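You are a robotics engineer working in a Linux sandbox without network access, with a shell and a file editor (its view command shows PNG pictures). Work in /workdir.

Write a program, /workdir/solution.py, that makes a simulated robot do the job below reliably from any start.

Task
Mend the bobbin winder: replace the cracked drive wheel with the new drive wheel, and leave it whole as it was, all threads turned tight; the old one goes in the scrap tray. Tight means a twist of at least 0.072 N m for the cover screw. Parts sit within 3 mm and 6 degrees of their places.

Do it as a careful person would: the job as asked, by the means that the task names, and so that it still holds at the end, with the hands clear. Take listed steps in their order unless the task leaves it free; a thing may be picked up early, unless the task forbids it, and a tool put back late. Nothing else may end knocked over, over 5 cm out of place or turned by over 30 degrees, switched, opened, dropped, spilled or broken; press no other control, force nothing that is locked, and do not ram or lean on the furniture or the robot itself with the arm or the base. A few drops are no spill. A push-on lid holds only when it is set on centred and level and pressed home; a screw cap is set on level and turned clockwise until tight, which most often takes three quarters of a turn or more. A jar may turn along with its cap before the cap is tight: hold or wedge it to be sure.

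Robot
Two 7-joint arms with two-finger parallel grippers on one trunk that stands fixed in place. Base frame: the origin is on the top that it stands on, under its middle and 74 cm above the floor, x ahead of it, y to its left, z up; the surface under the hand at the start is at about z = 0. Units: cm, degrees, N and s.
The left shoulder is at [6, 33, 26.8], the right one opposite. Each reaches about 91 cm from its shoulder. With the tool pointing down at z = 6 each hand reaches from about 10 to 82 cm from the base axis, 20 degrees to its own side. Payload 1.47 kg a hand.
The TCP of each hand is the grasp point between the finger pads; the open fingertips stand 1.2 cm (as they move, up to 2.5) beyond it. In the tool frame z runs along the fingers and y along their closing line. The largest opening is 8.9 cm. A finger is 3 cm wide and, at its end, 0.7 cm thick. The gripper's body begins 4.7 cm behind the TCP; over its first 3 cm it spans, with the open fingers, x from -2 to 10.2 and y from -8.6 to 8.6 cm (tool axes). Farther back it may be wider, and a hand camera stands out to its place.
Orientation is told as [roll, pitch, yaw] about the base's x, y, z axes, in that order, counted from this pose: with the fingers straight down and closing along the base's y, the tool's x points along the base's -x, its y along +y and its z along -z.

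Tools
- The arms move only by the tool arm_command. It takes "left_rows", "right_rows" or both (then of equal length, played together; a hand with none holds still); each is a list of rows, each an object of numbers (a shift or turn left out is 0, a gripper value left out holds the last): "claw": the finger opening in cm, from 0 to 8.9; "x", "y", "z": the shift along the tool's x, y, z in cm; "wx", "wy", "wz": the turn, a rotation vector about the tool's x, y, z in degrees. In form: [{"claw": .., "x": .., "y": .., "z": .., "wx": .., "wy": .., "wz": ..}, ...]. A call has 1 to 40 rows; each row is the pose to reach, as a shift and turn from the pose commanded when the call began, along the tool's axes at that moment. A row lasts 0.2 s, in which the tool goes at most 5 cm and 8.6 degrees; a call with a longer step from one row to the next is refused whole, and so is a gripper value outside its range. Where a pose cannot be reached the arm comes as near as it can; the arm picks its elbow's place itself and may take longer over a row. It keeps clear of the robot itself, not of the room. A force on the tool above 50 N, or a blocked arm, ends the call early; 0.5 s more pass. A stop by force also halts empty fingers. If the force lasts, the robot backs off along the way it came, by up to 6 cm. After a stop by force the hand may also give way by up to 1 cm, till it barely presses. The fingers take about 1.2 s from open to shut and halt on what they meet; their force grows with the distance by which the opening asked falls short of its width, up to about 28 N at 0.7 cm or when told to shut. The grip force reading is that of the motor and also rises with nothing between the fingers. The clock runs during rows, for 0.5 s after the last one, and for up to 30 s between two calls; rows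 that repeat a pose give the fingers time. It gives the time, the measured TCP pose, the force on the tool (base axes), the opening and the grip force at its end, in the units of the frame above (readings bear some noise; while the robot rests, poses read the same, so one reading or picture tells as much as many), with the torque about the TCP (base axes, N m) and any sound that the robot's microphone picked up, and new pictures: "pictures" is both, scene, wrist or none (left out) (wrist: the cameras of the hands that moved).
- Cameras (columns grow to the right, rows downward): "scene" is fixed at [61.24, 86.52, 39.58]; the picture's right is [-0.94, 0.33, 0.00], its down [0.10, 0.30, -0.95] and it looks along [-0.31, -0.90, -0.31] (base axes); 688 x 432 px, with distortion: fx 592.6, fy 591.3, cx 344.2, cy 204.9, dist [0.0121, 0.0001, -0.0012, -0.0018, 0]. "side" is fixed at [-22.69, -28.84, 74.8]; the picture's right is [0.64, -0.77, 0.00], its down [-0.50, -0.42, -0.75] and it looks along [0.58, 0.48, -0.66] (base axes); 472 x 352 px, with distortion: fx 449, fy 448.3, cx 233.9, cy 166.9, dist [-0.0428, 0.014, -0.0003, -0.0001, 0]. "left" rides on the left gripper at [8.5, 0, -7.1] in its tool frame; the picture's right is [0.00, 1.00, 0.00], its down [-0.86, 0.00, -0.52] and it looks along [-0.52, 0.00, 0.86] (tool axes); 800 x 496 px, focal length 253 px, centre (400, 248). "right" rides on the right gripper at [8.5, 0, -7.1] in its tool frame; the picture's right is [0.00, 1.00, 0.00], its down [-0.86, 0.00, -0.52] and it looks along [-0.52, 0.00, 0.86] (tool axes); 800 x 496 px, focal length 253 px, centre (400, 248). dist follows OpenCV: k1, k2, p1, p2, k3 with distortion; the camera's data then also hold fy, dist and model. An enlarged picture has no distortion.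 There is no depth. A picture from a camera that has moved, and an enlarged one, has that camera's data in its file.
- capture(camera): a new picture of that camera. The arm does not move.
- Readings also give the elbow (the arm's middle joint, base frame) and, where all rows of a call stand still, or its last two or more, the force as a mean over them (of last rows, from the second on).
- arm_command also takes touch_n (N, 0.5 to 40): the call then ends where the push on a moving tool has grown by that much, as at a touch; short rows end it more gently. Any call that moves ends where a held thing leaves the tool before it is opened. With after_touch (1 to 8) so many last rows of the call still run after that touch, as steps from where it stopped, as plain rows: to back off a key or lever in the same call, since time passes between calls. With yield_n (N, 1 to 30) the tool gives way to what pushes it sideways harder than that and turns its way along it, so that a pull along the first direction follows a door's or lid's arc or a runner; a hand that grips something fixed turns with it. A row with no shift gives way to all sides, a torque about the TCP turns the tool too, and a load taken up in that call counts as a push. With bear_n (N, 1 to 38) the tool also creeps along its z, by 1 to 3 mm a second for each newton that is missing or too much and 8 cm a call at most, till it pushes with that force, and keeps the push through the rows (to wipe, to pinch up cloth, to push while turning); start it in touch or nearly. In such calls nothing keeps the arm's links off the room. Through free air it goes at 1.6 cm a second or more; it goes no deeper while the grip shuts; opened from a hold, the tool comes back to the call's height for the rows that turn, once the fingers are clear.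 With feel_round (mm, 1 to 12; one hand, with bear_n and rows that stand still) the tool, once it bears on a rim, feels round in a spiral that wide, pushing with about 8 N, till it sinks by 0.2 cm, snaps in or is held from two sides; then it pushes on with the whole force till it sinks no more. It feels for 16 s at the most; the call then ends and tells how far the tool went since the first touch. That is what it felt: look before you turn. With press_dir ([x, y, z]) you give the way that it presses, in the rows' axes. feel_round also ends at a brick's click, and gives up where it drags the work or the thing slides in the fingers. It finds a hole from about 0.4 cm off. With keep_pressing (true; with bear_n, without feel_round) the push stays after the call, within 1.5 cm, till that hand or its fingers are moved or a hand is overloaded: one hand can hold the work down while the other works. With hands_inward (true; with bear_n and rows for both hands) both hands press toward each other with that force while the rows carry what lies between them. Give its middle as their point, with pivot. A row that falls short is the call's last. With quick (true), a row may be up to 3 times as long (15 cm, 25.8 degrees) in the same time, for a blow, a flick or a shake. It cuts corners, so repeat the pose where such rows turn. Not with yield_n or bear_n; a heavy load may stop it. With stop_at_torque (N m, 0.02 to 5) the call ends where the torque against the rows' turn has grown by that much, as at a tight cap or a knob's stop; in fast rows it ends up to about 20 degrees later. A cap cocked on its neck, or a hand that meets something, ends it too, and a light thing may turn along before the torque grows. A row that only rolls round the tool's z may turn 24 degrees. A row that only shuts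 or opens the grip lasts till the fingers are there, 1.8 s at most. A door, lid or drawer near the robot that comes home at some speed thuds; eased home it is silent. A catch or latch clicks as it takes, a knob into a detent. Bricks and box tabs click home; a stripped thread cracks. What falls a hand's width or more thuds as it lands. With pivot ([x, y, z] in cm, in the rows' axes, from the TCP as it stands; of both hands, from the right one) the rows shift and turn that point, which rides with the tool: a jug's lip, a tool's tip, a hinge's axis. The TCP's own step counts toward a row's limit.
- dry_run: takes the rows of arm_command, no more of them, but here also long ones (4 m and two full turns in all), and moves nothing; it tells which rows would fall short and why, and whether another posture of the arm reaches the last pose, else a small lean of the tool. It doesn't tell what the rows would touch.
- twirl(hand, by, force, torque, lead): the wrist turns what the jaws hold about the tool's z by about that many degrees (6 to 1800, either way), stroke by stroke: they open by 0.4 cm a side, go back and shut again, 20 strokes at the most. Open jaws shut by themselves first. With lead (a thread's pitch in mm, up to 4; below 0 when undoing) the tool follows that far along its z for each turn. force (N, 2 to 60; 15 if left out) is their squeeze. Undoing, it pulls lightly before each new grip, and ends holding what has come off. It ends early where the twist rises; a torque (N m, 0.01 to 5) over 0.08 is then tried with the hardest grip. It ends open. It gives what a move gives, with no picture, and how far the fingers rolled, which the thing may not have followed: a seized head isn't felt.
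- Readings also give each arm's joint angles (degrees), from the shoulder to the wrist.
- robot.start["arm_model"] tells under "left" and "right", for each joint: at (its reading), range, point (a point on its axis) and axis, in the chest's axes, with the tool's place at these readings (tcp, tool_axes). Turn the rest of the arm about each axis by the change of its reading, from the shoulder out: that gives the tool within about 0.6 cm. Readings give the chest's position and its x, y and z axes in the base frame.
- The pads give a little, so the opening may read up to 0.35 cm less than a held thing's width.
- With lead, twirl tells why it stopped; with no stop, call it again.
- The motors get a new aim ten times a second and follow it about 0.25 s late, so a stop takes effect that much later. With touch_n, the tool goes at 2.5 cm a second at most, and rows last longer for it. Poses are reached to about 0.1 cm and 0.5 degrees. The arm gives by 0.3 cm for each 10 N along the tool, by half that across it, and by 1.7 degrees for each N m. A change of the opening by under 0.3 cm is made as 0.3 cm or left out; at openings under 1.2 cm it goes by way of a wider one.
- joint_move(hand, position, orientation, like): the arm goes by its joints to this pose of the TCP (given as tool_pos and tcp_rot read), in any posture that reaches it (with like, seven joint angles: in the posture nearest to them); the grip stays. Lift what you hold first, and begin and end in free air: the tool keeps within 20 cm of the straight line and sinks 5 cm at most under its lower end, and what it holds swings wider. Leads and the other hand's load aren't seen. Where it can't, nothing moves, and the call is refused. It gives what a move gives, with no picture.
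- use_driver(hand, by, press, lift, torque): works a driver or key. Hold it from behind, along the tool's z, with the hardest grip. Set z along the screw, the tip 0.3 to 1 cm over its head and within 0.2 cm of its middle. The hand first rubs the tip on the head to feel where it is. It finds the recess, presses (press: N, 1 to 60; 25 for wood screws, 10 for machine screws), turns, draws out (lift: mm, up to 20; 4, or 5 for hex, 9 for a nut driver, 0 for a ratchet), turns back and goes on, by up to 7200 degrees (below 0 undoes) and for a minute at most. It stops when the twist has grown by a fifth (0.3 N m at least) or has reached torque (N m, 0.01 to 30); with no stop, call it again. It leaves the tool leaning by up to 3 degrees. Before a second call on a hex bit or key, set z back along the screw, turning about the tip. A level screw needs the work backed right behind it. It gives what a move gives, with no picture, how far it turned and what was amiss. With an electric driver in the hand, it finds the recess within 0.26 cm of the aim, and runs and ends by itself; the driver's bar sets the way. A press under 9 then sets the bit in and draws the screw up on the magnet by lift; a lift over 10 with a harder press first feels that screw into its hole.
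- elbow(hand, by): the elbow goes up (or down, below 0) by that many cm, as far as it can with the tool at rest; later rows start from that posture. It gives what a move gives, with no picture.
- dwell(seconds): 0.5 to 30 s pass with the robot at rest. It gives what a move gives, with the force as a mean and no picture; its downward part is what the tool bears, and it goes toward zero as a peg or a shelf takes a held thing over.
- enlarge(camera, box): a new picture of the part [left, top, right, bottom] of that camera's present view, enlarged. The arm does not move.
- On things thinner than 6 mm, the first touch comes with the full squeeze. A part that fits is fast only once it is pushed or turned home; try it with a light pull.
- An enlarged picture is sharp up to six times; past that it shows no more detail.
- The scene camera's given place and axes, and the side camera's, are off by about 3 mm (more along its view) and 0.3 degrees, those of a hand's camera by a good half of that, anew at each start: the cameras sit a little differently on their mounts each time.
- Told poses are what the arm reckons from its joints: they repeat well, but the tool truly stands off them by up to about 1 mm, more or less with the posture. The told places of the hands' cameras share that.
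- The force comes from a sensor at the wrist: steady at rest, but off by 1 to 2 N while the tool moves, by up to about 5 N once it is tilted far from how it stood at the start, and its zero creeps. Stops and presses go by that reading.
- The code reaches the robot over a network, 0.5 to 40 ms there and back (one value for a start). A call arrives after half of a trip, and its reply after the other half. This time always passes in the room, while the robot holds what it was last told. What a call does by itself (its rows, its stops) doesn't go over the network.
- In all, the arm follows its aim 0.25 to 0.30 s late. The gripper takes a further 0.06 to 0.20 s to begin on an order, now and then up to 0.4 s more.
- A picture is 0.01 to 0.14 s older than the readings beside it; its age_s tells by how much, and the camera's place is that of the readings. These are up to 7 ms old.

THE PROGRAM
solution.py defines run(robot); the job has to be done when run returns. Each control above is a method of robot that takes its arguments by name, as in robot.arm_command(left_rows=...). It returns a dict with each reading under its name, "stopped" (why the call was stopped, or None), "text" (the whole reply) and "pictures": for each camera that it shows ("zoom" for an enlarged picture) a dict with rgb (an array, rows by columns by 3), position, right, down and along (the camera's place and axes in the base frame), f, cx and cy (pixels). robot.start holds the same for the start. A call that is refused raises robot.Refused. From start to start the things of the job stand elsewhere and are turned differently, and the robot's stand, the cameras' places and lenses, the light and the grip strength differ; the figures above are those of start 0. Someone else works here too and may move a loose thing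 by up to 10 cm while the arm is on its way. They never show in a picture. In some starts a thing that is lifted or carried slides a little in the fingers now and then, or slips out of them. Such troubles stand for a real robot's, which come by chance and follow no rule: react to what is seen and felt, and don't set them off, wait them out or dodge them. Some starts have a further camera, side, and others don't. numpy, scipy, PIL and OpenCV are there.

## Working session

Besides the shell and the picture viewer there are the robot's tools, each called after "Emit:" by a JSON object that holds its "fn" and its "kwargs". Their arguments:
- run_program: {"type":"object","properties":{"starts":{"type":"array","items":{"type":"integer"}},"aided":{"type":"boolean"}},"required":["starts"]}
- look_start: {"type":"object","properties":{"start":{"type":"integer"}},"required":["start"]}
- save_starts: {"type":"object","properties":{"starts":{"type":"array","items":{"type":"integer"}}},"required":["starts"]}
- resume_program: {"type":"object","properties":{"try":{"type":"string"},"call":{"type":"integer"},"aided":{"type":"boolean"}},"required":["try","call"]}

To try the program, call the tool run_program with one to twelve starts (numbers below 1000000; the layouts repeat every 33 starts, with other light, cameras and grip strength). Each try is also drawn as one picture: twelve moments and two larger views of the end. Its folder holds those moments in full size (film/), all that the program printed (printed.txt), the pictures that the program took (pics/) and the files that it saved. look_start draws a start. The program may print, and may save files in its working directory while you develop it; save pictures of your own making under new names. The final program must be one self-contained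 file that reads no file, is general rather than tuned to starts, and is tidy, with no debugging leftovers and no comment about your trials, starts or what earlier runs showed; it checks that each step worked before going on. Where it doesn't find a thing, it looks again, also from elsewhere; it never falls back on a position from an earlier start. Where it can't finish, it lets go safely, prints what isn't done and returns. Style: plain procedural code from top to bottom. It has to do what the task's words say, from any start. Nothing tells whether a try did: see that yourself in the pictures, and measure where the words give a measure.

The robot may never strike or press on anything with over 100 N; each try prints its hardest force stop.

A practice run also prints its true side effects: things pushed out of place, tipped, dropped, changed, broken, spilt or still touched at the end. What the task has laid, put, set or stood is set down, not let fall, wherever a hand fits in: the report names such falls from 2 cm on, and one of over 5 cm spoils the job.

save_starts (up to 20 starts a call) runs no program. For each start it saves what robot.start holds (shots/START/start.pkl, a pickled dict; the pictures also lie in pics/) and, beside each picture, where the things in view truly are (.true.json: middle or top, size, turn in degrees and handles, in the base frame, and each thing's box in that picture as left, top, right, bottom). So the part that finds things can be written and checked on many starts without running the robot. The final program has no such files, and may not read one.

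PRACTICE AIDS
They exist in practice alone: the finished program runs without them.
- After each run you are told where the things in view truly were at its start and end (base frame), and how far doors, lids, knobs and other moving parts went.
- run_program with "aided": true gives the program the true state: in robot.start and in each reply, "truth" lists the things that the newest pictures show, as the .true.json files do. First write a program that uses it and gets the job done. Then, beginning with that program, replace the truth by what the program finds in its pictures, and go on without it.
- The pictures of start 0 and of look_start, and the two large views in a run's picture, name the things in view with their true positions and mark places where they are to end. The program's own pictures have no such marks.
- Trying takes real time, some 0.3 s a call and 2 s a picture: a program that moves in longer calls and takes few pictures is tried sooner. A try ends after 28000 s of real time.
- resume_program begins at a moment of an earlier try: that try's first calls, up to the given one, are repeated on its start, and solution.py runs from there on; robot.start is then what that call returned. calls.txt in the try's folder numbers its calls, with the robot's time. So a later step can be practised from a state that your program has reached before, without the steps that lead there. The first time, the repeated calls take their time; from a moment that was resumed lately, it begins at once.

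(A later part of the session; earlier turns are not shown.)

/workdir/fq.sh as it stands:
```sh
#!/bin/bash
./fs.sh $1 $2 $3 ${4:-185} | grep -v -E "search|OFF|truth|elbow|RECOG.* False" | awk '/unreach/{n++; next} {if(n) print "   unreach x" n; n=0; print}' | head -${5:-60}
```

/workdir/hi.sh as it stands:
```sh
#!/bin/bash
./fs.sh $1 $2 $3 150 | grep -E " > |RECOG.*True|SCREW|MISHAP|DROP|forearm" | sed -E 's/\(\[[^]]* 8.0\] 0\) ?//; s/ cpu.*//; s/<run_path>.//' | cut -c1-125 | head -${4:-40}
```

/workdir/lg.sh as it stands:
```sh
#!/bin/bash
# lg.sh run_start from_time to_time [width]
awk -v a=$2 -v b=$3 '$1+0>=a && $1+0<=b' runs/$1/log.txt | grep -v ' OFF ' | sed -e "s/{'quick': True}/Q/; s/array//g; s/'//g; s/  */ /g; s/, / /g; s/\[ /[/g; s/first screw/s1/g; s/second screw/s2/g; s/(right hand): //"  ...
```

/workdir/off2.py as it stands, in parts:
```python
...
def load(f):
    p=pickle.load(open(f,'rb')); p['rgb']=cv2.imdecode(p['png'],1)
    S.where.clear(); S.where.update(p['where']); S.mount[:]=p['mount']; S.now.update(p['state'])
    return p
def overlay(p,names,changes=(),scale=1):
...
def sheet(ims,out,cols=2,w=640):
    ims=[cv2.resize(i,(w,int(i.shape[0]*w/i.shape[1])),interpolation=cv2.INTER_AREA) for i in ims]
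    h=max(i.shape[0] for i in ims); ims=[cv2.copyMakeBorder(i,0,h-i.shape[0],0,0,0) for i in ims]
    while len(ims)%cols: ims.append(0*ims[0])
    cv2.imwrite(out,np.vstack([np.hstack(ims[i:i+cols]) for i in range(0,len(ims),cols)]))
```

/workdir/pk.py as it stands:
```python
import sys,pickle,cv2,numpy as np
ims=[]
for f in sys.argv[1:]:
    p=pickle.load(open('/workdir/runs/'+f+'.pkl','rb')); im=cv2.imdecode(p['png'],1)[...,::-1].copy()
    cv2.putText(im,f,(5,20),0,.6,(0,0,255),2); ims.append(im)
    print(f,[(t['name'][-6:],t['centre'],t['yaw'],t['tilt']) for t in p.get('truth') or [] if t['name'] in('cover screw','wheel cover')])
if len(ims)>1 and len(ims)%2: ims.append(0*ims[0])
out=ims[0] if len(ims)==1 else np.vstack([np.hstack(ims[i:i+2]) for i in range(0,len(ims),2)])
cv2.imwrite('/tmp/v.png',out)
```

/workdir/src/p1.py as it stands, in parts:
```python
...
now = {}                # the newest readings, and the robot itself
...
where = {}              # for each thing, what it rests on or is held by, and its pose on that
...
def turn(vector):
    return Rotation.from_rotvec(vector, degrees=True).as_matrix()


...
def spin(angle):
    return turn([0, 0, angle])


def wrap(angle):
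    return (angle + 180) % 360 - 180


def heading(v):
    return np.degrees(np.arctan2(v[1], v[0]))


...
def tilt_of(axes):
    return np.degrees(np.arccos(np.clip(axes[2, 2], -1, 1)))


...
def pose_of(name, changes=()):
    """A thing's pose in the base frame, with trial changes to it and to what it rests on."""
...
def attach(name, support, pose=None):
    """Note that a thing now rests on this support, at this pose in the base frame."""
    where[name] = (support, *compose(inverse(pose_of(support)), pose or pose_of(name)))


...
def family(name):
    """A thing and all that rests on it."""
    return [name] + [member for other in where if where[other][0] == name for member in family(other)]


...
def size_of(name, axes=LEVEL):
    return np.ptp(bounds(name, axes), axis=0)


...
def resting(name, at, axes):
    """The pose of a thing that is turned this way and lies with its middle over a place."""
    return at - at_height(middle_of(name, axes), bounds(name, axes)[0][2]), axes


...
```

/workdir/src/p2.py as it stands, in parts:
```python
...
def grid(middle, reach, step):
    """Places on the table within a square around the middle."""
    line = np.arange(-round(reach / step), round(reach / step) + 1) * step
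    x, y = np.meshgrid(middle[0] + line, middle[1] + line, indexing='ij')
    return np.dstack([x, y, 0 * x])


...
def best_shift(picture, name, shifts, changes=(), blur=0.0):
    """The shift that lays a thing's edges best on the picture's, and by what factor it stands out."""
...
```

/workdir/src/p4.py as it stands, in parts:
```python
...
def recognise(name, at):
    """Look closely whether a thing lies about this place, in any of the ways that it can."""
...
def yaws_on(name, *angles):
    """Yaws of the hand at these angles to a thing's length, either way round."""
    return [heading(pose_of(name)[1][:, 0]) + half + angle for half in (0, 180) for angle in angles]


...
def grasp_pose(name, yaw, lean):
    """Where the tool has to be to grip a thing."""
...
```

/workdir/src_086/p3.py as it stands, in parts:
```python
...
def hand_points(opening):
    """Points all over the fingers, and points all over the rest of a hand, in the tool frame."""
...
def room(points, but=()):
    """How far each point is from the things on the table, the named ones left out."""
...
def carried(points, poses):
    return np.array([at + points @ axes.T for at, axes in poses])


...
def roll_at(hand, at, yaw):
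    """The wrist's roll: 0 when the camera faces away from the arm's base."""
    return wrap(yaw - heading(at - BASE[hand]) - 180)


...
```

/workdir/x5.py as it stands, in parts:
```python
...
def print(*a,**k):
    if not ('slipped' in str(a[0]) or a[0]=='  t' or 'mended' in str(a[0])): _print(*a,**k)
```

```bash
cd /workdir && cat dev.py | head -150; cat fs.sh; cat off2.py
```

```text
# ================================================================ development layer
import pickle as _pk, time as _time, traceback as _tb
np.set_printoptions(precision=2, suppress=True, linewidth=220)
_log = open('log.txt', 'w'); _n = [0]; _calls = [0]
def L(*a):
    print('%6.1f #%d' % (now.get('time_s', 0), _calls[0]), *a, file=_log); _log.flush()
def _truth(names=None):
    return [(t['name'][-9:], t.get('centre'), t['yaw'], t.get('tilt')) for t in now.get('truth') or [] if 'centre' in t and (not names or any(n in t['name'] for n in names))]
_call = call
def call(control, **a):
    _call(control, **a); _calls[0] += 1
    if control == 'arm_command':
        h = 'left' if 'left_rows' in a else 'right'
        extra = [l for l in now['text'].split('\n') if not l.startswith(('left', 'right', 'chest', 'time', 'stopped', 'taken'))]
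        L('   ', h[0], len(a[h + '_rows']), {k: v for k, v in a.items() if 'rows' not in k and k != 'press_dir'} or '', now[h + '_tool_pos'], now[h + '_tcp_rot'], 'F', now[h + '_ft_force'], 'T', now[h + '_wrist_torque'][2], 'w', now[h + '_width'], 'el', round(now[h + '_elbow'][2]), 'J7', round(now[h + '_joint angles'][6]),
          ('held', pose_of(in_hand())[0]) if in_hand() else '', (now['stopped'] or '').replace('the force on the tool changed by as much as was asked; the commanded', 'TOUCH#').split('#')[0][:150], extra or '')
    elif control == 'elbow': L('    elbow', now[a['hand'] + '_elbow'])
_follow = follow_aim
def follow_aim(hand, poses, stopped, pressed):
    at, axes = tool_pose(hand); _follow(hand, poses, stopped, pressed)
    if not stopped and (np.linalg.norm(at - poses[-1][0]) > .15 and np.linalg.norm(force(hand)) < 2.5): L('        OFF', at - poses[-1][0], rotvec(poses[-1][1].T @ axes))
_reach = reachable
class _Robot:
    def __init__(s, r): s.r = r; s.last = ''
    def __getattr__(s, k): return getattr(s.r, k)
    def dry_run(s, **a):
        try: out = s.r.dry_run(**a); s.last = out['text']; return out
        except s.r.Refused as e: s.last = 'REFUSED ' + str(e); raise
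def reachable(*legs):
    ok = _reach(*legs); _calls[0] += 1
    if not ok:
        t = ' '.join(now['robot'].last.split()); t = t[t.find('('):][:90] if '(' in t else t[:150]
        L('      unreachable', [(h[0], len(p)) for h, p in legs], legs[0][1][-1][0], round(yaw_of(legs[0][1][-1][1])), t)
    return ok
def _store(p, tag):
    if 'id' not in p:
        _n[0] += 1; p['id'] = '%03d_%s' % (_n[0], tag.replace(' ', '_'))
        q = {k: v for k, v in p.items() if k not in ('tone', 'colours', 'rgb', 'detail')}
        q.update(png=cv2.imencode('.png', p['rgb'])[1], where=dict(where), mount=mount.copy(), state={k: v for k, v in now.items() if k.startswith(('right', 'left'))}, truth=now.get('truth'))
        _pk.dump(q, open(p['id'] + '.pkl', 'wb'))
    return p['id']
_fit = fit
def fit(pictures, slacks, *a, **k):
    ids = [_store(p, list(slacks)[0]) for p in pictures]
    c, s = _fit(pictures, slacks, *a, **k)
    L('  fit', ids[-1], *(a or ''), {n: round(float(v), 2) for n, v in s.items()}, *[(n, v[:6 if np.abs(v[3:]).max() > .01 else 3]) for n, v in c.items() if np.abs(v).max() > .02])
    _pk.dump((slacks, c), open(ids[-1] + '.fit%d' % (slacks[list(slacks)[0]][2] > .5), 'wb'))
    return c, s
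_search = search
def search(pictures, name, *a, **k):
    ids = [_store(p, 'wide') for p in pictures]; s, pose = _search(pictures, name, *a, **k)
    L('  search', name, ids[-1], round(s, 2), pose[0], round(heading(pose[1][:, 0]))); return s, pose
_measure = measure
def measure(name, **k):
    ok = _measure(name, **k)
    L('  measured', name, ok, pose_of(name)[0], round(heading(pose_of(name)[1][:, 0]), 1), [round(float(where[s][1][2]), 2) for s in SCREWS], _truth(['cover', 'collar', 'bobbin', 'wheel'] if name == 'winder' else [name.split()[-1]])); return ok
_bs = best_shift
def best_shift(picture, name, *a, **k):
    _store(picture, name); return _bs(picture, name, *a, **k)
_fh = feel_head
def feel_head():
    h = _fh(); L('  HEAD', round(h, 2)); return h
_attempt = attempt
_marks = []
def attempt(*step):
    L('STEP', step[0], step[1].__name__, step[2:]); _marks.append(round(now['time_s']))
    if STOP_AT and len(_marks) > STOP_AT: raise Mishap('(dev stop)')
    _pk.dump(dict(where=dict(where), mount=mount.copy(), aim=dict(aim), step=len(_marks) - 1, twisted=dict(twisted), unwound=dict(unwound)), open('step%02d.state' % (len(_marks) - 1), 'wb'))
    return _attempt(*step)
_recover = recover
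def recover():
    L('MISHAP', _tb.format_exc().splitlines()[-1])
    now['robot'].capture(camera='scene'); _calls[0] += 1
    now['truth'] = now['robot'].capture(camera='right').get('truth'); _calls[0] += 1
    L('   truth', _truth()); print('  t', now['time_s'], 'step', len(_marks) - 1); _recover()
_run = run
def run(robot):
    t0 = _time.process_time()
    try: _run(_Robot(robot))
    except Exception: L(_tb.format_exc()); print(_tb.format_exc()[-200:])
    L('END', _marks); print('t', now['time_s'], 'cpu', round(_time.process_time() - t0))
STOP_AT = 0
def resume(folder, step):
    global STEPS
    import glob
    st = _pk.load(open('/workdir/runs/%s/step%02d.state' % (folder, step), 'rb'))
    where.update({k.replace('pins', 'body'): v for k, v in st['where'].items()}); mount[:] = st['mount']; aim.update(st['aim']); twisted.update(st.get('twisted', {})); unwound.update(st.get('unwound', {}))
    for f in sorted(glob.glob('/workdir/runs/%s/00[1-5]_wide.pkl' % folder)):
        p = _pk.load(open(f, 'rb')); p['rgb'] = cv2.imdecode(p['png'], 1); views.append(p)
    _marks.extend([0] * step); STEPS = STEPS[step:]
# ---- injected drops
DROPS = {}      # thing -> list of lift numbers at which the fingers are opened on the way
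SEED = 0
_lifts = {}; _armed = []
_grip = grip
def grip(name, pose):
    _grip(name, pose); _armed.clear()
    if abs(slant()) < 28 and now['mishaps'] == 0:
        _lifts[name] = _lifts.get(name, 0) + 1
        if _lifts[name] in DROPS.get(name, ()): _armed.append(name)
_play = play
def play(hand, poses, claw=None, **o):
    if _armed and hand == 'right' and o.get('quick') and len(poses) > 3 and in_hand() == _armed[0]:
        name = _armed.pop(); rng = np.random.default_rng(int(abs(now['robot'].start['right_tool_pos'][0]) * 100) + len(name) + SEED + _lifts[name])
        k = min(len(poses), int(rng.integers(2, 8))); part = poses[:k + 2]
        rows = as_rows(hand, part)
        for r in rows[k - 1:]: r['claw'] = min(8.8, now['right_width'] + 1.5)
        call('arm_command', right_rows=rows, quick=True); aim[hand] = tool_pose()
        L('DROP', name, k); _play(hand, [aim[hand]], 0)
    return _play(hand, poses, claw, **o)
_rec = recognise
def recognise(name, at):
    global L
    keep = L; L = lambda *a: None; t0 = _time.process_time()
    try: ok = _rec(name, at)
    finally: L = keep
    p, ax = pose_of(name); lo, hi = bounds(name, LEVEL)
    _pk.dump((name, at), open('%03d.rec' % _n[0], 'wb'))
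    L('  RECOG', _n[0], name, at, ok, *((p + ax @ (lo + hi) / 2, round(tilt_of(ax))) if ok else ''), [t[1::2] for t in _truth([name.split()[-1] if name in SCREWS else name.replace('new ', 'new drive ').replace('old ', 'cracked drive ')]) if t[0][-4:] == name[-4:]], 'cpu %.1f' % (_time.process_time() - t0)); return ok
_strays = strays
def strays(picture, name):
    t0 = _time.process_time(); r = _strays(picture, name); L('  STRAYS', _store(picture, 'wide'), name, len(r), *r[:4], 'cpu %.1f' % (_time.process_time() - t0)); return r
for _f in ('take', 'park', 'drag', 'insert', 'seat', 'hunt'):
    def _w(*a, _g=globals()[_f], _f=_f):
        L(' >', _f, *a, round(slant()) if in_hand() else ''); return _g(*a)
    globals()[_f] = _w
_cs = check_screw
def check_screw(name):
    global L, fit
    keep = L; L = lambda *a: None; f0 = fit; sh = []; b = where[name][1]
    def spy(*a, **k):
        r = f0(*a, **k); sh.append(round(float(r[1]['all']), 2)); return r
    fit = spy
    try: _cs(name)
    finally:
        L = keep; fit = f0; at, ax = pose_of(name); t = _truth(['cover screw'])
        L('  SCREW', _n[0], sh[0], max(sh), round(slant()), where[name][1] - b, at - .8 * ax[:, 2], min(t, key=lambda x: span(x[1], at))[1::2] if t else '')
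#!/bin/bash
# compact view: fs.sh run t0 t1 [width]
./lg.sh $1 $2 $3 400 | grep -v " fit " | sed -E 's/\[?(stops so far|hardest press).*//; s/^ *([0-9]+)\.[0-9]/\1/; s/touch_n: /t/; s/stopped in row/row/; s/ T / T/; s/ w / w/; s/ el / e/; s/ J7 / J/; s/\(held \((.*)\)\)/h\1/' | cut -c1-${4:-170}
"""offline helpers for the dev layer's pkl files"""
import pickle, cv2, numpy as np, importlib.util, os, sys, glob
src=''.join(open(f'/workdir/src/p{i}.py').read() for i in (1,2,3,4))
import types; S=types.ModuleType('S'); exec(compile(src,'S','exec'),S.__dict__)
np.set_printoptions(precision=2, suppress=True, linewidth=200)
def load(f):
    p=pickle.load(open(f,'rb')); p['rgb']=cv2.imdecode(p['png'],1)
    S.where.clear(); S.where.update(p['where']); S.mount[:]=p['mount']; S.now.update(p['state'])
    return p
def overlay(p,names,changes=(),scale=1):
    im=cv2.resize(p['rgb'][...,::-1].copy(),None,fx=scale,fy=scale,interpolation=cv2.INTER_CUBIC)
    cam=S.camera(p); names=[n for n in names if n in S.SHAPE]
    if names:
        pts,_,_=S.outlines(names,cam['eye'],changes)
        solids=[s for n in S.where if n in S.SHAPE for s in S.SHAPE[n](*S.pose_of(n,changes))]
        ok=S.visible(solids+p['fingers'],pts,cam)
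        for x,y in S.project(cam,pts[ok]): cv2.circle(im,(int(round((x+.5)*scale-.5)),int(round((y+.5)*scale-.5))),1,(255,0,255),-1)
    return im
def truth(p,key): return [t for t in p.get('truth') or [] if key in t['name'] and 'centre' in t]
def sheet(ims,out,cols=2,w=640):
    ims=[cv2.resize(i,(w,int(i.shape[0]*w/i.shape[1])),interpolation=cv2.INTER_AREA) for i in ims]
    h=max(i.shape[0] for i in ims); ims=[cv2.copyMakeBorder(i,0,h-i.shape[0],0,0,0) for i in ims]
    while len(ims)%cols: ims.append(0*ims[0])
    cv2.imwrite(out,np.vstack([np.hstack(ims[i:i+cols]) for i in range(0,len(ims),cols)]))
```

```bash
cd /workdir && ./hi.sh 090_start176 150 470 70; echo; ./fq.sh 090_start176 420 432
```

```text
187 #150 > take s1 
197 #162 > insert s1 stand (-6 0 4.9) 13
200 #169 SCREW 19 0.93 0.93 14 [0.02 -0.12 -0.02] [49.04 -24.94 7.28] 
204 #172 SCREW 20 0.94 0.94 13 [-0.07 0.04 -0.01] [49.36 -25.47 4.09] 
296 #217 > take s2 
307 #229 > insert s2 stand (-3.5 0 4.9) 13
314 #240 SCREW 26 0.81 0.81 13 [-0.11 0.02 -0.01] [50.88 -26.92 7.36] 
325 #244 SCREW 27 0.94 0.94 11 [0.04 -0.02 -0.01] [51.3 -26.86 4.05] 
327 #247 > take cover 
349 #266 > take old wheel 
369 #288 > take new wheel 
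397 #313 > take cover 
425 #338 > take s2 
427 #342 MISHAP Cramped: the hand cannot get at the stand
432 #347 > take s2 
432 #347 MISHAP Cramped: the hand cannot get at the stand
437 #352 > take s2 
437 #352 MISHAP Cramped: the hand cannot get at the stand
440 #357 > take s2 
440 #357 MISHAP Cramped: the hand cannot get at the stand
443 #362 > take s2 
443 #362 MISHAP Cramped: the hand cannot get at the stand
445 #367 > take s2 

422 #334 r 35 {t4} [34.57 -18.13 9.17] [-0.1 0.3 -35.1] F [-0.4 -0.5 1.7] T-0.06 w5.81 e56 J-120 h[34.55 -18.12 5.56] row 35 TOUCH 
424 #336 r 1 [34.49 -18.11 9.17] [0.0 0.3 -35.1] F [0.5 0.0 -0.9] T0.0 w8.04 e57 J-120 
425 #337 r 2 [34.48 -18.24 15.61] [0.1 0.2 -35.1] F [0.9 -0.1 -0.7] T-0.01 w8.04 e56 J-120 
425 #338 STEP s2 put_in ()
425 #338 > take s2 
427 #341 r 8 Q [49.45 -26.73 13.27] [-0.2 -12.9 -10.1] F [0.7 0.4 -1.1] T-0.01 w1.99 e56 J-152 
427 #342 measured stand True [53.68 -29.23 0.01] -40.0 [4.91 4.9] []
427 #342 MISHAP <run_path>.Cramped: the hand cannot get at the stand
429 #345 r 1 [49.48 -26.73 13.18] [-0.2 -13.0 -10.0] F [0.7 0.0 -1.1] T0.0 w4.99 e56 J-152 
431 #346 r 2 {t10} [49.46 -26.76 18.24] [-0.2 -13.0 -10.0] F [0.3 0.2 -1.0] T-0.01 w4.99 e57 J-154 
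```

```bash
cd /workdir && awk '$1>=190 && $1<=432' runs/090_start176/log.txt | grep -E "stand|driver" | cut -c1-220 | head -50; ls runs/090_start176 | grep -E "stand|state" | tr '\n' ' '
```

```text
 197.5 #162  > insert first screw stand (-6, 0, 4.9) 13
 199.6 #166   fit 018_stand [0. 0. 0.] {'stand': 1.0, 'all': 1.0, 'count': 172.0} ('stand', array([-0.04,  0.19,  0.01, -0.  , -0.  ,  0.01]))
 199.6 #166   fit 018_stand [0. 0. 0. 0. 0.] {'driver': 0.59, 'all': 0.59, 'count': 34.0} ('driver', array([-0.  , -0.  , -0.  , -1.16, -0.15, -0.  ]))
 199.6 #166   fit 018_stand [0. 0. 0. 0. 2.] {'driver': 0.6, 'all': 0.6, 'count': 35.0} ('driver', array([-0.  , -0.  ,  0.  , -1.16, -0.17, -0.  ]))
 199.6 #166   fit 018_stand [ 0.  0.  0.  0. -2.] {'driver': 0.59, 'all': 0.59, 'count': 34.0} ('driver', array([-0.  , -0.  ,  0.  , -1.16, -0.17, -0.  ]))
 199.6 #166   fit 018_stand [0. 0. 0. 2. 0.] {'driver': 0.33, 'all': 0.33, 'count': 16.0} ('driver', array([-0.  , -0.01, -0.  ,  0.02, -1.84, -0.  ]))
 199.6 #166   fit 018_stand [0. 0. 0. 2. 2.] {'driver': 0.33, 'all': 0.33, 'count': 16.0} ('driver', array([-0.  , -0.01, -0.  ,  0.02, -1.83,  0.  ]))
 199.6 #166   fit 018_stand [ 0.  0.  0.  2. -2.] {'driver': 0.33, 'all': 0.33, 'count': 14.0} ('driver', array([-0.  , -0.  , -0.  ,  0.05, -1.81, -0.  ]))
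 199.6 #166   fit 018_stand [ 0.  0.  0. -2.  0.] {'driver': 0.6, 'all': 0.6, 'count': 35.0} ('driver', array([-0.  , -0.  ,  0.  , -1.16, -0.17, -0.  ]))
 199.6 #166   fit 018_stand [ 0.  0.  0. -2.  2.] {'driver': 0.6, 'all': 0.6, 'count': 35.0} ('driver', array([-0.  , -0.  ,  0.  , -1.16, -0.17, -0.  ]))
 199.6 #166   fit 018_stand [ 0.  0.  0. -2. -2.] {'driver': 0.59, 'all': 0.59, 'count': 34.0} ('driver', array([-0.  , -0.  ,  0.  , -1.16, -0.17, -0.  ]))
 199.6 #166   measured stand True [ 53.86 -29.24   0.01] -40.0 [1.96, 8.8] []
 307.9 #229  > insert second screw stand (-3.5, 0, 4.9) 13
 310.2 #233   fit 024_stand [0. 0. 0.] {'stand': 0.98, 'first screw': 0.76, 'all': 0.91, 'count': 242.0} ('stand', array([-0.01,  0.01,  0.01, -0.  , -0.  ,  0.03])) ('first screw', array([ 0.04,  0.01,  0.01,  0.49, -2.
 310.2 #233   fit 024_stand [0. 0. 0. 0. 0.] {'driver': 0.92, 'all': 0.85, 'count': 34.0} ('driver', array([-0.  , -0.  , -0.  , -1.12, -0.02,  0.  ]))
 310.2 #233   measured stand True [ 53.85 -29.23   0.02] -40.0 [4.91, 1.94] []
 312.7 #237   fit 025_stand [0. 0. 0.] {'stand': 0.99, 'first screw': 0.69, 'all': 0.9, 'count': 226.0} ('stand', array([-0.06, -0.02,  0.  , -0.  ,  0.  , -0.02])) ('first screw', array([ 0.02,  0.01,  0.  , -0.12,  1.1
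 312.7 #237   fit 025_stand [0. 0. 0. 0. 0.] {'driver': 0.83, 'all': 0.83, 'count': 34.0} ('driver', array([ 0.01, -0.01,  0.  , -1.01, -0.21, -0.  ]))
 312.7 #237   measured stand True [ 53.8  -29.25   0.02] -40.0 [4.91, 1.94] []
 427.6 #342   fit 043_stand [0. 0. 0.] {'stand': 0.98, 'first screw': 0.71, 'second screw': 0.68, 'all': 0.84, 'count': 266.0} ('stand', array([-0.11,  0.03, -0.01, -0.  ,  0.  ,  0.02])) ('first screw', array([ 0.02, -0
 427.6 #342   fit 043_stand [0. 0. 0. 0. 0.] {'driver': 0.91, 'all': 0.91, 'count': 60.0} ('driver', array([ 0.01, -0.01, -0.  , -0.73, -0.67,  0.  ]))
 427.6 #342   measured stand True [ 53.68 -29.23   0.01] -40.0 [4.91, 4.9] []
 427.6 #342 MISHAP <run_path>.Cramped: the hand cannot get at the stand
018_stand.fit0 018_stand.pkl 024_stand.fit0 024_stand.pkl 025_stand.fit0 025_stand.pkl 043_stand.fit0 043_stand.pkl step00.state step01.state step02.state step03.state step04.state step05.state step06.state step07.state step08.state step09.state step10.state 
```

```bash
cd /workdir && cat > t1.py <<'E'
from off2 import *
p=load('runs/090_start176/043_stand.pkl')
sl,c=pickle.load(open('runs/090_start176/043_stand.fit0','rb'))
S.now['mishaps']=0
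def report():
    for yaw in S.yaws_on('stand',*range(0,180,15)):
        pose=S.grasp_pose('second screw',yaw,-13)
        tips,body=(S.carried(pt,[pose]) for pt in S.hand_points(2.0))
        near=[n for n in S.family('stand')]
        per={n:round(float(S.room(body,[m for m in S.where if m!=n]).min()),2) for n in S.where if n in S.BULK}
        per={k:v for k,v in per.items() if v<1.5}
        print(round(S.wrap(yaw)), round(S.roll_at('right',pose[0],yaw)), round(float(S.room(tips+.3*S.UP,near).min()),2), per)
report()
print(S.where['driver'], S.pose_of('wall'), S.pose_of('leaflet'))
E
python3 t1.py; python3 pk.py 090_start176/043_stand; ls runs/090_start176/film 2>/dev/null | head -20
```

```text
-40 132 3.17 {'driver': 1.09, 'body': 0.34}
-25 147 3.17 {'driver': 1.1, 'body': 0.34}
-10 162 2.87 {'driver': 0.85, 'body': 1.07}
5 177 2.71 {'driver': 0.46, 'body': 1.07}
20 -167 2.54 {'driver': -0.25, 'body': 1.06}
35 -152 2.87 {'driver': -0.81}
50 -137 2.87 {'driver': -0.74}
65 -122 3.17 {'driver': -0.87}
80 -107 3.17 {'driver': -1.1}
95 -92 3.04 {'driver': -0.87}
110 -77 3.09 {'driver': -0.95}
125 -62 3.31 {'driver': -0.98}
140 -47 3.69 {'driver': -1.06}
155 -32 3.54 {'driver': -0.72}
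170 -17 3.21 {'driver': -1.22}
-175 -3 3.05 {'driver': -0.87}
-160 12 3.06 {'driver': -1.26}
-145 27 3.17 {'driver': -0.87}
-130 42 2.87 {'driver': -0.74}
-115 57 2.87 {'driver': -0.81}
-100 72 2.61 {'driver': -0.62, 'body': 1.13}
-85 87 2.63 {'driver': 0.08, 'body': 1.46}
-70 102 2.87 {'driver': 0.7}
-55 117 3.14 {'driver': 1.14, 'body': 0.34}
('stand', array([ 0.01, -0.01,  0.5 ]), array([[ 1.  ,  0.  , -0.  ],
       [ 0.  ,  1.  ,  0.02],
       [ 0.  , -0.02,  1.  ]])) (array([69.12, -3.25,  0.  ]), array([[ 0.77,  0.64,  0.  ],
       [-0.64,  0.77,  0.  ],
       [ 0.  ,  0.  ,  1.  ]])) (array([41., -8.,  0.]), array([[ 0.84,  0.54,  0.  ],
       [-0.54,  0.84,  0.  ],
       [ 0.  ,  0.  ,  1.  ]]))
090_start176/043_stand []
00_0s.png
01_25s.png
02_61s.png
03_80s.png
04_102s.png
05_129s.png
06_182s.png
07_229s.png
08_286s.png
09_363s.png
10_437s.png
11_450s.png
```

```bash
cd /workdir && ./hi.sh 090_start179 380 520 60; ls runs/090_start179 | tail -60 | tr '\n' ' '
```

```text
389 #301 MISHAP Mishap: the cover slipped out of the fingers
394 #306 > take cover 
394 #308 RECOG 36 cover [36.19 -29.87 0. ] True [36.38 -29.79 1.45] 180 []
394 #308 > drag cover 
402 #312 RECOG 37 cover [36.38 -29.79 0. ] True [36.25 -29.76 1.45] 180 []
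415 #319 > take cover 
415 #320 > hunt cover 
418 #325 RECOG 40 cover [33.68 -33.29 0. ] True [33.79 -33.02 1.46] 180 []
426 #329 RECOG 41 cover [33.79 -33.02 0.01] True [33.76 -33. 1.49] 180 []
438 #336 > park cover -180
454 #345 > take cover 
454 #347 > hunt cover 
462 #352 RECOG 45 cover [33.95 -38.35 0. ] True [35.49 -39.38 5.41] 90 []
470 #358 > hunt cover 
483 #363 RECOG 50 cover [34.01 -38.37 0. ] True [35.48 -39.37 5.41] 90 []
491 #369 > hunt cover 
504 #374 RECOG 55 cover [33.91 -38.44 0. ] True [35.49 -39.37 5.41] 90 []
513 #380 > hunt cover 
151_cover.fit0 151_cover.pkl 152_wide.pkl 153.rec 153_cover.fit0 153_cover.pkl 154_wide.pkl 155.rec 155_cover.fit0 155_cover.pkl 156.rec 156_cover.fit0 156_cover.pkl 157_wide.pkl 158.rec 158_cover.fit0 158_cover.pkl 159_wide.pkl 160.rec 160_cover.fit0 160_cover.pkl 161.rec 161_cover.fit0 161_cover.pkl 162_wide.pkl 163.rec 163_cover.fit0 163_cover.pkl 164_wide.pkl 165.rec 165_cover.fit0 165_cover.pkl 166.rec 166_cover.fit0 166_cover.pkl 167_wide.pkl 168.rec 168_cover.fit0 168_cover.pkl 169_wide.pkl 170.rec 170_cover.fit0 170_cover.pkl calls.txt film film.png log.txt pics printed.txt solution.py step00.state step01.state step02.state step03.state step04.state step05.state step06.state step07.state step08.state step09.state 
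```

```bash
cd /workdir && ./fs.sh 090_start179 438 492 170 | cut -c1-170 | head -50; python3 pk.py 090_start179/044_wide 090_start179/045_cover 090_start179/046_cover 090_start179/047_wide 090_start179/048_cover
```

```text
438 #336 r 6 {t12} [35.91 -34.8 4.46] [-0.2 0.1 139.6] F [0.0 0.1 -0.3] T0.0 w5.81 e57 J34 h[33.71 -32.97 5.08] 
438 #336 > park cover -180
446 #339 r 36 {quick: False} [35.36 -40.19 10.52] [19.9 90.0 -80.1] F [0.2 -0.4 -0.2] T0.02 w5.81 e47 J-175 h[35.28 -40.81 7.66] 
448 #341 r 11 {t3} [35.41 -40.24 8.2] [18.2 89.9 -81.8] F [0.0 -0.2 1.1] T0.0 w5.81 e46 J-175 h[35.34 -40.86 5.34] row 11 TOUCH 
450 #342 r 1 [35.41 -40.24 8.2] [18.5 89.9 -81.4] F [0.1 -0.3 0.8] T0.0 w7.99 e46 J-175 
450 #343 r 2 [35.32 -40.22 14.61] [6.5 89.8 -93.5] F [-0.2 -0.2 0.7] T-0.04 w7.99 e50 J-169 
454 #345 r 15 {quick: False} [35.4 -40.26 20.01] [-0.1 -0.2 -100.0] F [0.4 -0.3 -0.1] T0.01 w7.99 e54 J-97 
454 #345 > take cover 
454 #346 STRAYS 042_wide cover 1 [34.95 -41.68 0. ] cpu 1.7
454 #347 RECOG 43 cover [34.95 -41.68 0. ] False [] cpu 4.7
454 #347 > hunt cover 
462 #350 r 5 Q [35.32 -40.85 28.01] [0.1 12.1 164.8] F [-0.4 0.2 0.6] T0.02 w8.81 e50 J-16 
462 #351 STRAYS 044_wide cover 2 [33.95 -38.35 0. ] [18.9 -12.91 5.6 ] cpu 1.6
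462 #352 RECOG 45 cover [33.95 -38.35 0. ] True [35.49 -39.38 5.41] 90 [] cpu 5.2
470 #355 r 5 Q [35.49 -39.37 17.89] [-0.1 -0.2 -99.9] F [0.5 0.2 0.9] T0.01 w7.99 e55 J-95 
470 #356 RECOG 46 cover [35.49 -39.38 0. ] False [] cpu 4.8
470 #357 STRAYS 047_wide cover 1 [34.98 -42.24 0. ] cpu 1.6
470 #358 RECOG 48 cover [34.98 -42.24 0. ] False [] cpu 4.7
470 #358 > hunt cover 
483 #361 r 5 Q [35.23 -40.77 27.96] [0.1 12.0 164.8] F [0.6 0.2 0.3] T0.01 w8.81 e50 J-17 
483 #362 STRAYS 049_wide cover 2 [34.01 -38.37 0. ] [18.83 -12.87 5.6 ] cpu 1.6
483 #363 RECOG 50 cover [34.01 -38.37 0. ] True [35.48 -39.37 5.41] 90 [] cpu 5.0
491 #366 r 5 Q [35.49 -39.41 17.9] [0.1 0.0 -99.9] F [0.1 -0.1 0.2] T0.02 w7.99 e55 J-96 
491 #367 RECOG 51 cover [35.48 -39.37 0. ] False [] cpu 4.7
491 #368 STRAYS 052_wide cover 1 [34.98 -42.23 0. ] cpu 1.7
491 #369 RECOG 53 cover [34.98 -42.23 0. ] False [] cpu 4.9
491 #369 > hunt cover 
090_start179/044_wide []
090_start179/045_cover []
090_start179/046_cover []
090_start179/047_wide []
090_start179/048_cover []
```

View /tmp/v.png

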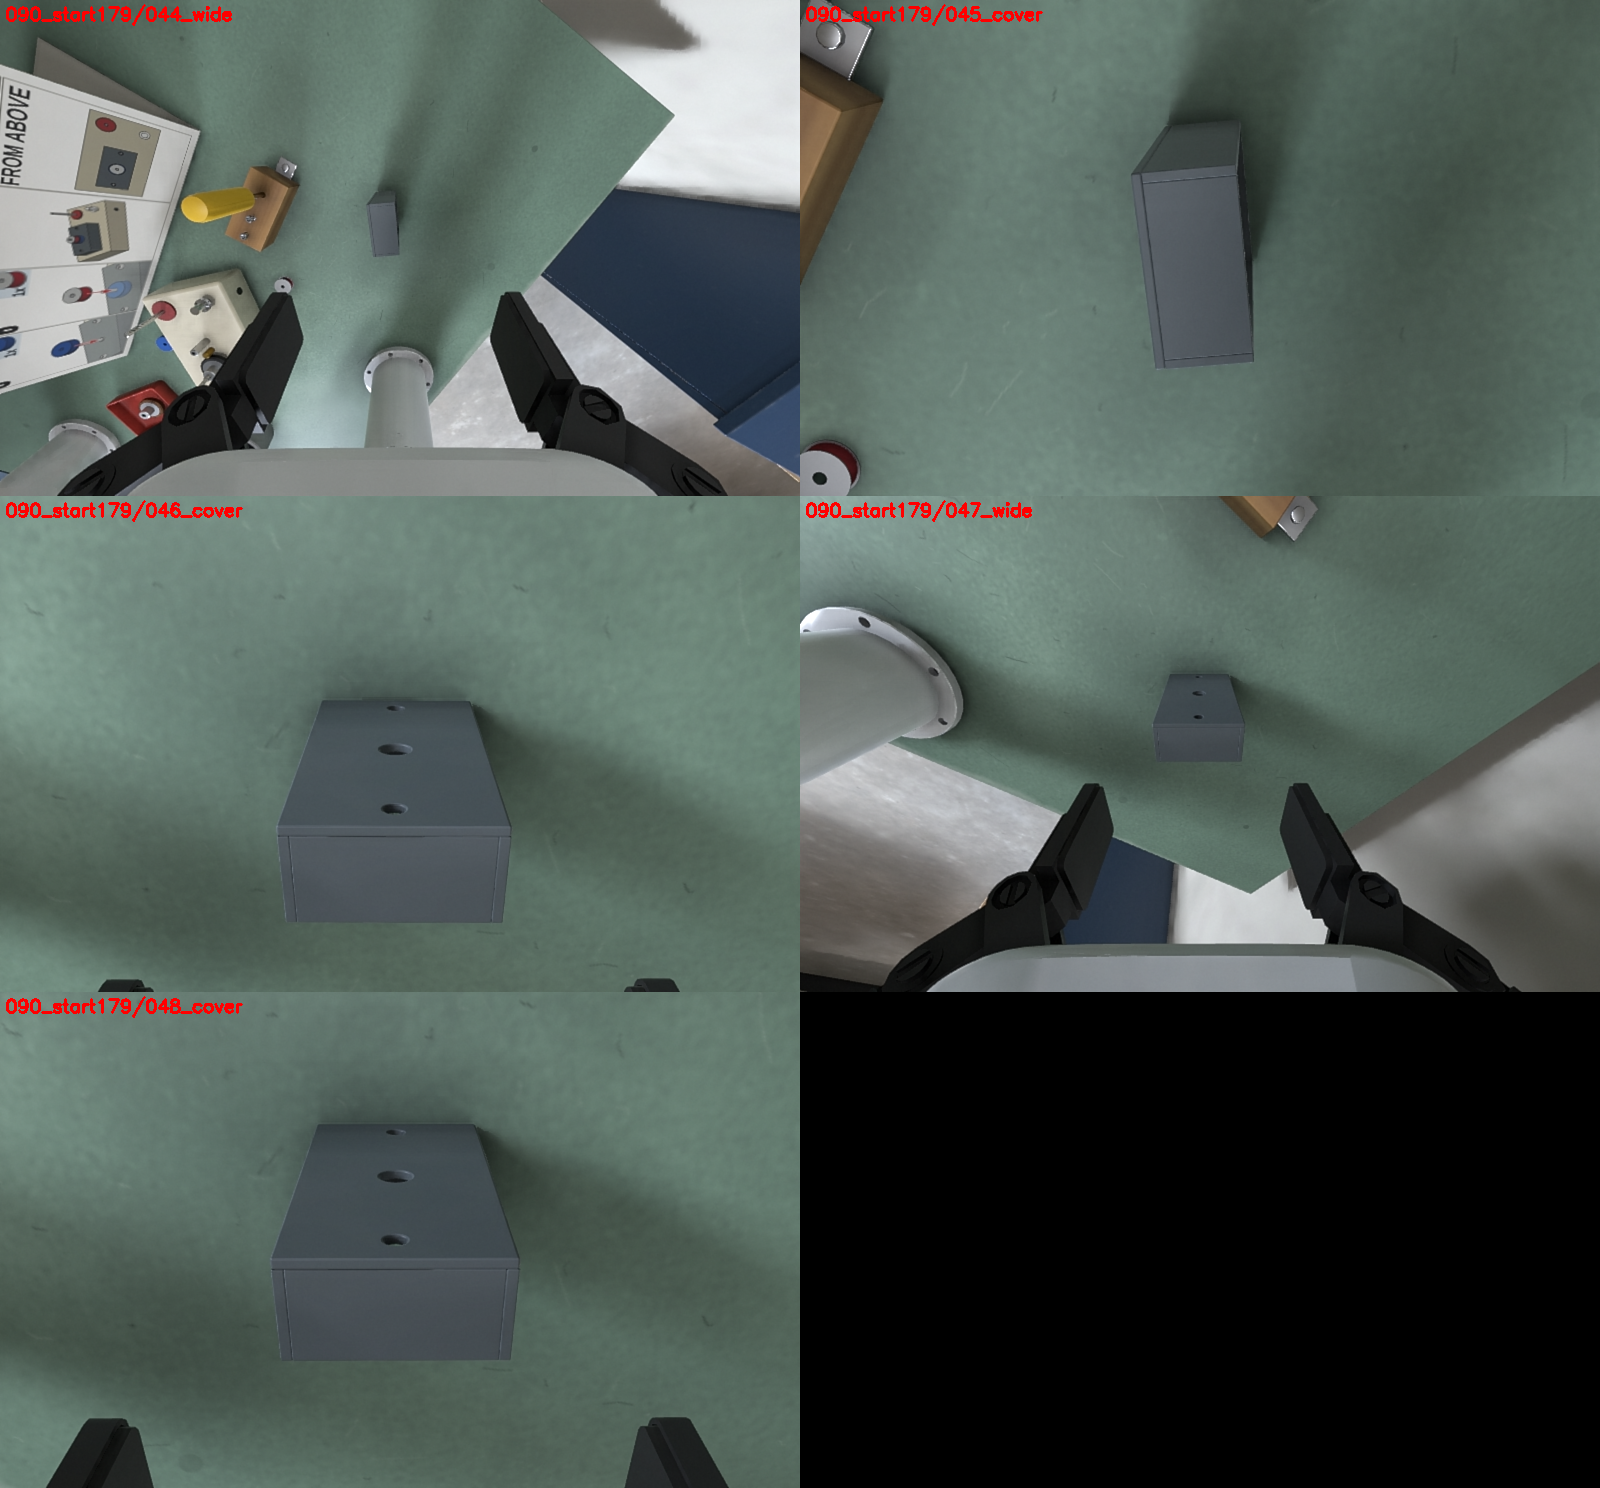

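```bash
cd /workdir && cat > t1.py <<'E'
from off2 import *
ims=[]
for n in ('043','046','048'):
    p=load(f'runs/090_start179/{n}_cover.pkl')
    name,at=pickle.load(open(f'runs/090_start179/{n}.rec','rb'))
    S.now['mishaps']=0
    S.zoom=lambda *a: p
    f0=S.__dict__.setdefault('f0',S.fit)
    def fit(*a,**k):
        c,s=f0(*a,**k); at,ax=S.pose_of('cover',c)
        print('  ',round(S.tilt_of(ax)),round(ax[2,0],2),round(S.heading(ax[:,2])),at,c['cover'],round(s['all'],2),s['count']); return c,s
    S.fit=fit
    print(n,S.recognise(name,at))
E
python3 t1.py | head -80
```

```text
   0 -0.0 12 [ 34.91 -40.42   0.  ] [-0.04  0.1   0.   -0.    0.    0.34] 0.22 46
   2 -0.04 -2 [ 34.79 -40.44  -0.03] [-0.17  0.08 -0.03  0.08  2.29  0.63] 0.24 47
   0 0.0 -63 [ 36.61 -42.83   0.  ] [ 0.21  0.01  0.    0.    0.   -1.38] 0.17 34
   2 0.03 -42 [ 36.52 -42.69   0.08] [ 0.12  0.15  0.08  1.35  1.53 -1.09] 0.19 37
   90 1.0 -8 [ 35.31 -40.87   5.41] [-0.23  0.13 -0.    0.   -0.   -4.01] 0.56 54
   90 1.0 -8 [ 35.33 -40.9    5.35] [-0.21  0.1  -0.06  0.13 -0.13 -3.59] 0.54 52
   90 1.0 -173 [ 38.85 -41.01   5.41] [-0.15 -0.11  0.    0.   -0.   -1.4 ] 0.31 30
   90 1.0 -171 [ 38.95 -40.87   5.38] [-0.05  0.03 -0.03  0.95  0.04  1.06] 0.28 27
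   180 -0.0 68 [ 36.8  -40.87   2.9 ] [ 0.1  -0.06 -0.    0.   -0.   -7.53] 0.27 69
   179 -0.02 152 [ 36.88 -40.84   2.91] [ 0.19 -0.03  0.01  0.52  1.05 -2.94] 0.19 47
   180 0.0 36 [ 37.16 -40.37   2.9 ] [-0.12  0.15 -0.    0.   -0.    0.49] 0.3 76
   180 -0.01 142 [ 37.16 -40.37   2.88] [-0.12  0.15 -0.02  0.23  0.28  0.57] 0.26 62
   90 -1.0 3 [ 35.46 -39.86   5.41] [-0.37 -0.21  0.    0.   -0.    2.56] 0.24 23
   90 -1.0 3 [ 35.45 -39.8    5.42] [-0.37 -0.15  0.01  0.84  0.09  2.57] 0.19 18
   90 -1.0 13 [ 35.86 -39.58   5.41] [ 0.02 -0.01 -0.    0.   -0.    4.5 ] 0.23 27
   91 -1.0 12 [ 35.74 -39.61   5.41] [-0.1  -0.04 -0.   -0.21  1.18  4.24] 0.24 23
   90 0.0 5 [ 36.06 -43.45   2.9 ] [-0.06 -0.16 -0.    0.    0.   -0.74] 0.26 25
   91 0.03 7 [ 36.25 -43.58   2.94] [ 0.12 -0.29  0.04  1.4   1.46  1.37] 0.34 33
   90 -0.0 0 [ 35.81 -42.91   2.9 ] [-0.31 -0.11 -0.   -0.   -0.    1.82] 0.16 16
   88 -0.0 1 [ 35.89 -42.91   2.9 ] [-0.22 -0.11  0.   -0.28 -1.87  2.74] 0.16 16
   90 0.0 180 [ 38.55 -43.67   2.9 ] [-0.17 -0.19 -0.    0.   -0.    1.91] 0.29 28
   90 0.02 180 [ 38.55 -43.64   2.86] [-0.18 -0.16 -0.04  0.9   0.13  1.92] 0.32 31
   90 0.0 -173 [ 39.15 -43.37   2.9 ] [-0.15 -0.1  -0.    0.   -0.    0.83] 0.25 24
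   89 0.05 -171 [ 39.33 -43.32   2.87] [ 0.03 -0.05 -0.03  2.75  1.53  3.04] 0.28 27
043 False
   0 0.0 -100 [ 35.14 -40.94   0.  ] [ 0.24  0.18 -0.    0.   -0.    0.12] 0.22 43
   6 0.1 -92 [ 34.96 -41.08  -0.05] [ 0.05  0.04 -0.05  5.89 -0.13 -0.64] 0.28 53
   0 0.0 -145 [ 34.62 -41.2    0.  ] [-0.29 -0.08  0.    0.   -0.   -0.26] 0.16 31
   1 0.03 -108 [ 34.65 -41.09   0.04] [-0.26  0.03  0.03  1.38 -0.45  0.06] 0.14 27
   90 1.0 -170 [ 38.8  -39.78   5.41] [ 0.14 -0.02 -0.    0.   -0.    2.05] 0.22 27
   90 1.0 -172 [ 38.69 -39.75   5.48] [ 0.02  0.01  0.07  2.63  0.47 -0.11] 0.22 21
   90 1.0 -100 [ 35.83 -37.9    5.41] [ 0.09 -0.23 -0.   -0.   -0.   -0.02] 0.34 80
   90 1.0 -100 [ 35.76 -37.85   5.41] [ 0.02 -0.19  0.    0.48  0.67 -0.39] 0.36 86
   180 -0.0 52 [ 33.57 -41.31   2.9 ] [-0.18  0.1  -0.    0.   -0.    1.36] 0.21 48
   179 -0.01 104 [ 33.57 -41.32   2.88] [-0.18  0.09 -0.02  0.6   0.15  1.38] 0.21 56
   180 0.0 50 [ 36.82 -40.89   2.9 ] [-0.12 -0.06  0.    0.   -0.   -4.53] 0.26 67
   178 -0.04 142 [ 36.86 -40.82   2.98] [-0.08  0.01  0.08  1.22  1.69 -4.49] 0.22 59
   90 -1.0 8 [ 35.75 -39.67   5.41] [ 0.25 -0.08  0.    0.    0.    0.41] 0.25 24
   90 -1.0 10 [ 35.76 -39.46   5.41] [ 0.26  0.12 -0.   -0.81  0.37  2.32] 0.26 25
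   90 -1.0 147 [ 35.63 -38.64   5.41] [ 0.02 -0.03  0.   -0.   -0.   -4.55] 0.52 109
   90 -1.0 147 [ 35.62 -38.67   5.4 ] [ 0.01 -0.06 -0.01  1.14 -0.71 -4.56] 0.47 93
   90 0.0 8 [ 36.23 -42.29   2.9 ] [0.16 0.14 0.   0.   0.   2.24] 0.21 20
   91 -0.0 8 [ 36.17 -42.33   2.91] [ 0.1   0.11  0.01 -0.31  1.25  2.3 ] 0.24 23
   90 0.0 68 [ 37.46 -41.27   2.9 ] [ 0.14 -0.24  0.    0.    0.   -1.94] 0.32 62
   93 0.01 70 [ 37.6  -41.17   2.86] [ 0.29 -0.14 -0.04 -3.1   1.53  0.  ] 0.35 68
   90 -0.0 149 [ 33.82 -41.71   2.9 ] [-0.07  0.05  0.   -0.   -0.   -4.77] 0.14 14
   90 0.0 149 [ 33.83 -41.71   2.92] [-0.06  0.04  0.02 -0.12 -0.27 -4.8 ] 0.14 14
   90 -0.0 -174 [ 38.93 -41.92   2.9 ] [-0.03  0.21 -0.   -0.   -0.    0.22] 0.13 13
   91 -0.02 -176 [ 38.98 -42.09   2.92] [ 0.02  0.04  0.02 -1.13 -0.92 -2.34] 0.12 12
046 False
   0 0.0 -69 [ 36.02 -43.17  -0.  ] [-0.13  0.23 -0.    0.    0.   -0.64] 0.18 34
   1 0.01 -95 [ 36.1  -43.1   -0.04] [-0.04  0.3  -0.04  0.78 -0.07  0.45] 0.17 32
   0 0.0 -59 [ 33.94 -41.49  -0.  ] [ 0.11 -0.12 -0.    0.    0.   -0.8 ] 0.2 38
   1 0.01 -116 [ 33.93 -41.61   0.02] [ 0.1  -0.24  0.02  0.53 -0.26 -1.07] 0.17 33
   90 1.0 -8 [ 35.35 -40.91   5.41] [-0.22  0.07 -0.    0.   -0.   -3.51] 0.53 51
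   90 1.0 -7 [ 35.37 -40.94   5.34] [-0.2   0.03 -0.07  0.21 -0.17 -3.1 ] 0.53 51
   90 1.0 -172 [ 38.78 -40.2    5.41] [ 0.05  0.1  -0.   -0.   -0.   -0.31] 0.24 23
   90 1.0 -172 [ 38.78 -40.24   5.36] [ 0.04  0.06 -0.05 -0.22  0.08 -0.35] 0.25 24
   180 0.0 50 [ 36.87 -40.89   2.9 ] [-0.14 -0.1   0.    0.   -0.   -4.23] 0.26 67
   178 -0.04 133 [ 36.88 -40.91   2.94] [-0.13 -0.12  0.04  1.56  1.54 -2.33] 0.2 54
   180 0.0 -11 [ 37.12 -41.05   2.9 ] [ 0.11 -0.27  0.   -0.   -0.    3.7 ] 0.23 61
   177 0.0 -121 [ 36.94 -40.78   2.8 ] [-0.07  0.01 -0.1  -2.17  1.41  3.65] 0.28 72
   90 -1.0 10 [ 35.83 -39.45   5.41] [ 0.25  0.09 -0.   -0.   -0.    2.45] 0.33 37
   91 -1.0 10 [ 35.72 -39.4    5.39] [ 0.15  0.14 -0.02 -1.84  0.57  2.02] 0.28 27
   90 -1.0 1 [ 35.38 -39.45   5.41] [-0.18 -0.11  0.    0.   -0.    0.75] 0.23 22
   90 -1.0 0 [ 35.36 -39.44   5.42] [-0.2  -0.1   0.01  1.69  0.39  0.37] 0.23 22
   90 0.0 -1 [ 35.85 -42.61   2.9 ] [-0.29 -0.14 -0.    0.   -0.    1.38] 0.2 19
   89 0.01 -1 [ 35.88 -42.51   2.91] [-0.26 -0.03  0.01  0.53 -1.31  1.3 ] 0.2 19
   90 0.0 6 [ 36.18 -43.71   2.9 ] [ 0.03 -0.16 -0.   -0.    0.   -0.5 ] 0.34 33
   91 0.02 7 [ 36.3  -43.65   2.87] [ 0.15 -0.1  -0.03  0.73  1.26  1.26] 0.36 35
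   90 -0.0 -172 [ 39.36 -43.66   2.9 ] [ 0.04  0.17  0.   -0.    0.    2.17] 0.25 24
   90 0.02 -172 [ 39.35 -43.66   2.94] [0.03 0.16 0.04 0.83 0.32 2.05] 0.28 27
   90 0.0 180 [ 38.58 -43.69   2.9 ] [-0.17 -0.24 -0.    0.   -0.    1.89] 0.28 27
   90 -0.0 180 [ 38.59 -43.69   2.89] [-0.16 -0.25 -0.01 -0.07 -0.29  1.99] 0.3 29
048 False
```

```bash
cd /workdir && cat > t1.py <<'E'
from off2 import *
ims=[]
for n in ('043','046','048'):
    p=load(f'runs/090_start179/{n}_cover.pkl')
    name,at=pickle.load(open(f'runs/090_start179/{n}.rec','rb'))
    _, width, length=np.sort(S.size_of(name))
    out=[]
    for yaw in range(0,180,8):
        axes=S.spin(yaw)@S.turn((0,-270,0))
        S.attach(name,'table',S.resting(name,at,axes))
        sh,sc=S.best_shift(p,name,S.grid(S.ROUND,width/2,width/20).reshape(-1,3),blur=length/32)
        out.append((yaw,round(float(sc),2)))
        if yaw==80:
            S.attach(name,'table',(S.pose_of(name)[0]+sh,axes)); print(sh)
            c,s=S.fit([p],{name:(.5,.5,.02,0,0,6)},S.ZERO,np.geomspace(width/8,.04,6)); print(c,s)
            ims.append(overlay(p,[name],c))
    print(out)
sheet(ims,'/tmp/v.png',3,530)
E
python3 t1.py | head -80
```

```text
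[0.58 2.61 0.  ]
{'cover': array([ 0.03, -0.31, -0.  ,  0.  , -0.  , -0.  ])} {'cover': np.float64(0.8333333333333334), 'all': np.float64(0.8333333333333334), 'count': np.int64(160)}
[(0, 2.5), (8, 2.4), (16, 2.27), (24, 1.95), (32, 1.86), (40, 1.9), (48, 1.86), (56, 1.87), (64, 1.97), (72, 2.05), (80, 2.14), (88, 2.07), (96, 1.92), (104, 1.9), (112, 1.65), (120, 1.58), (128, 1.55), (136, 1.69), (144, 1.95), (152, 2.02), (160, 1.91), (168, 1.94), (176, 2.18)]
[0.   0.29 0.  ]
{'cover': array([ 0.09, -0.24, -0.01, -0.  , -0.  ,  0.07])} {'cover': np.float64(0.8177083333333334), 'all': np.float64(0.8177083333333334), 'count': np.int64(157)}
[(0, 1.94), (8, 2.0), (16, 1.7), (24, 1.58), (32, 1.53), (40, 1.48), (48, 1.48), (56, 1.56), (64, 1.57), (72, 1.64), (80, 1.76), (88, 1.67), (96, 1.61), (104, 1.49), (112, 1.43), (120, 1.42), (128, 1.38), (136, 1.48), (144, 1.8), (152, 1.96), (160, 1.76), (168, 1.82), (176, 1.68)]
[0.29 2.61 0.  ]
{'cover': array([ 0.31,  0.23, -0.  , -0.  , -0.  ,  0.03])} {'cover': np.float64(0.8645833333333334), 'all': np.float64(0.8645833333333334), 'count': np.int64(166)}
[(0, 2.29), (8, 2.37), (16, 1.99), (24, 1.82), (32, 1.65), (40, 1.65), (48, 1.78), (56, 1.81), (64, 1.91), (72, 2.03), (80, 2.18), (88, 2.08), (96, 1.97), (104, 1.78), (112, 1.61), (120, 1.59), (128, 1.61), (136, 1.66), (144, 2.08), (152, 2.23), (160, 2.04), (168, 2.03), (176, 2.12)]
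```

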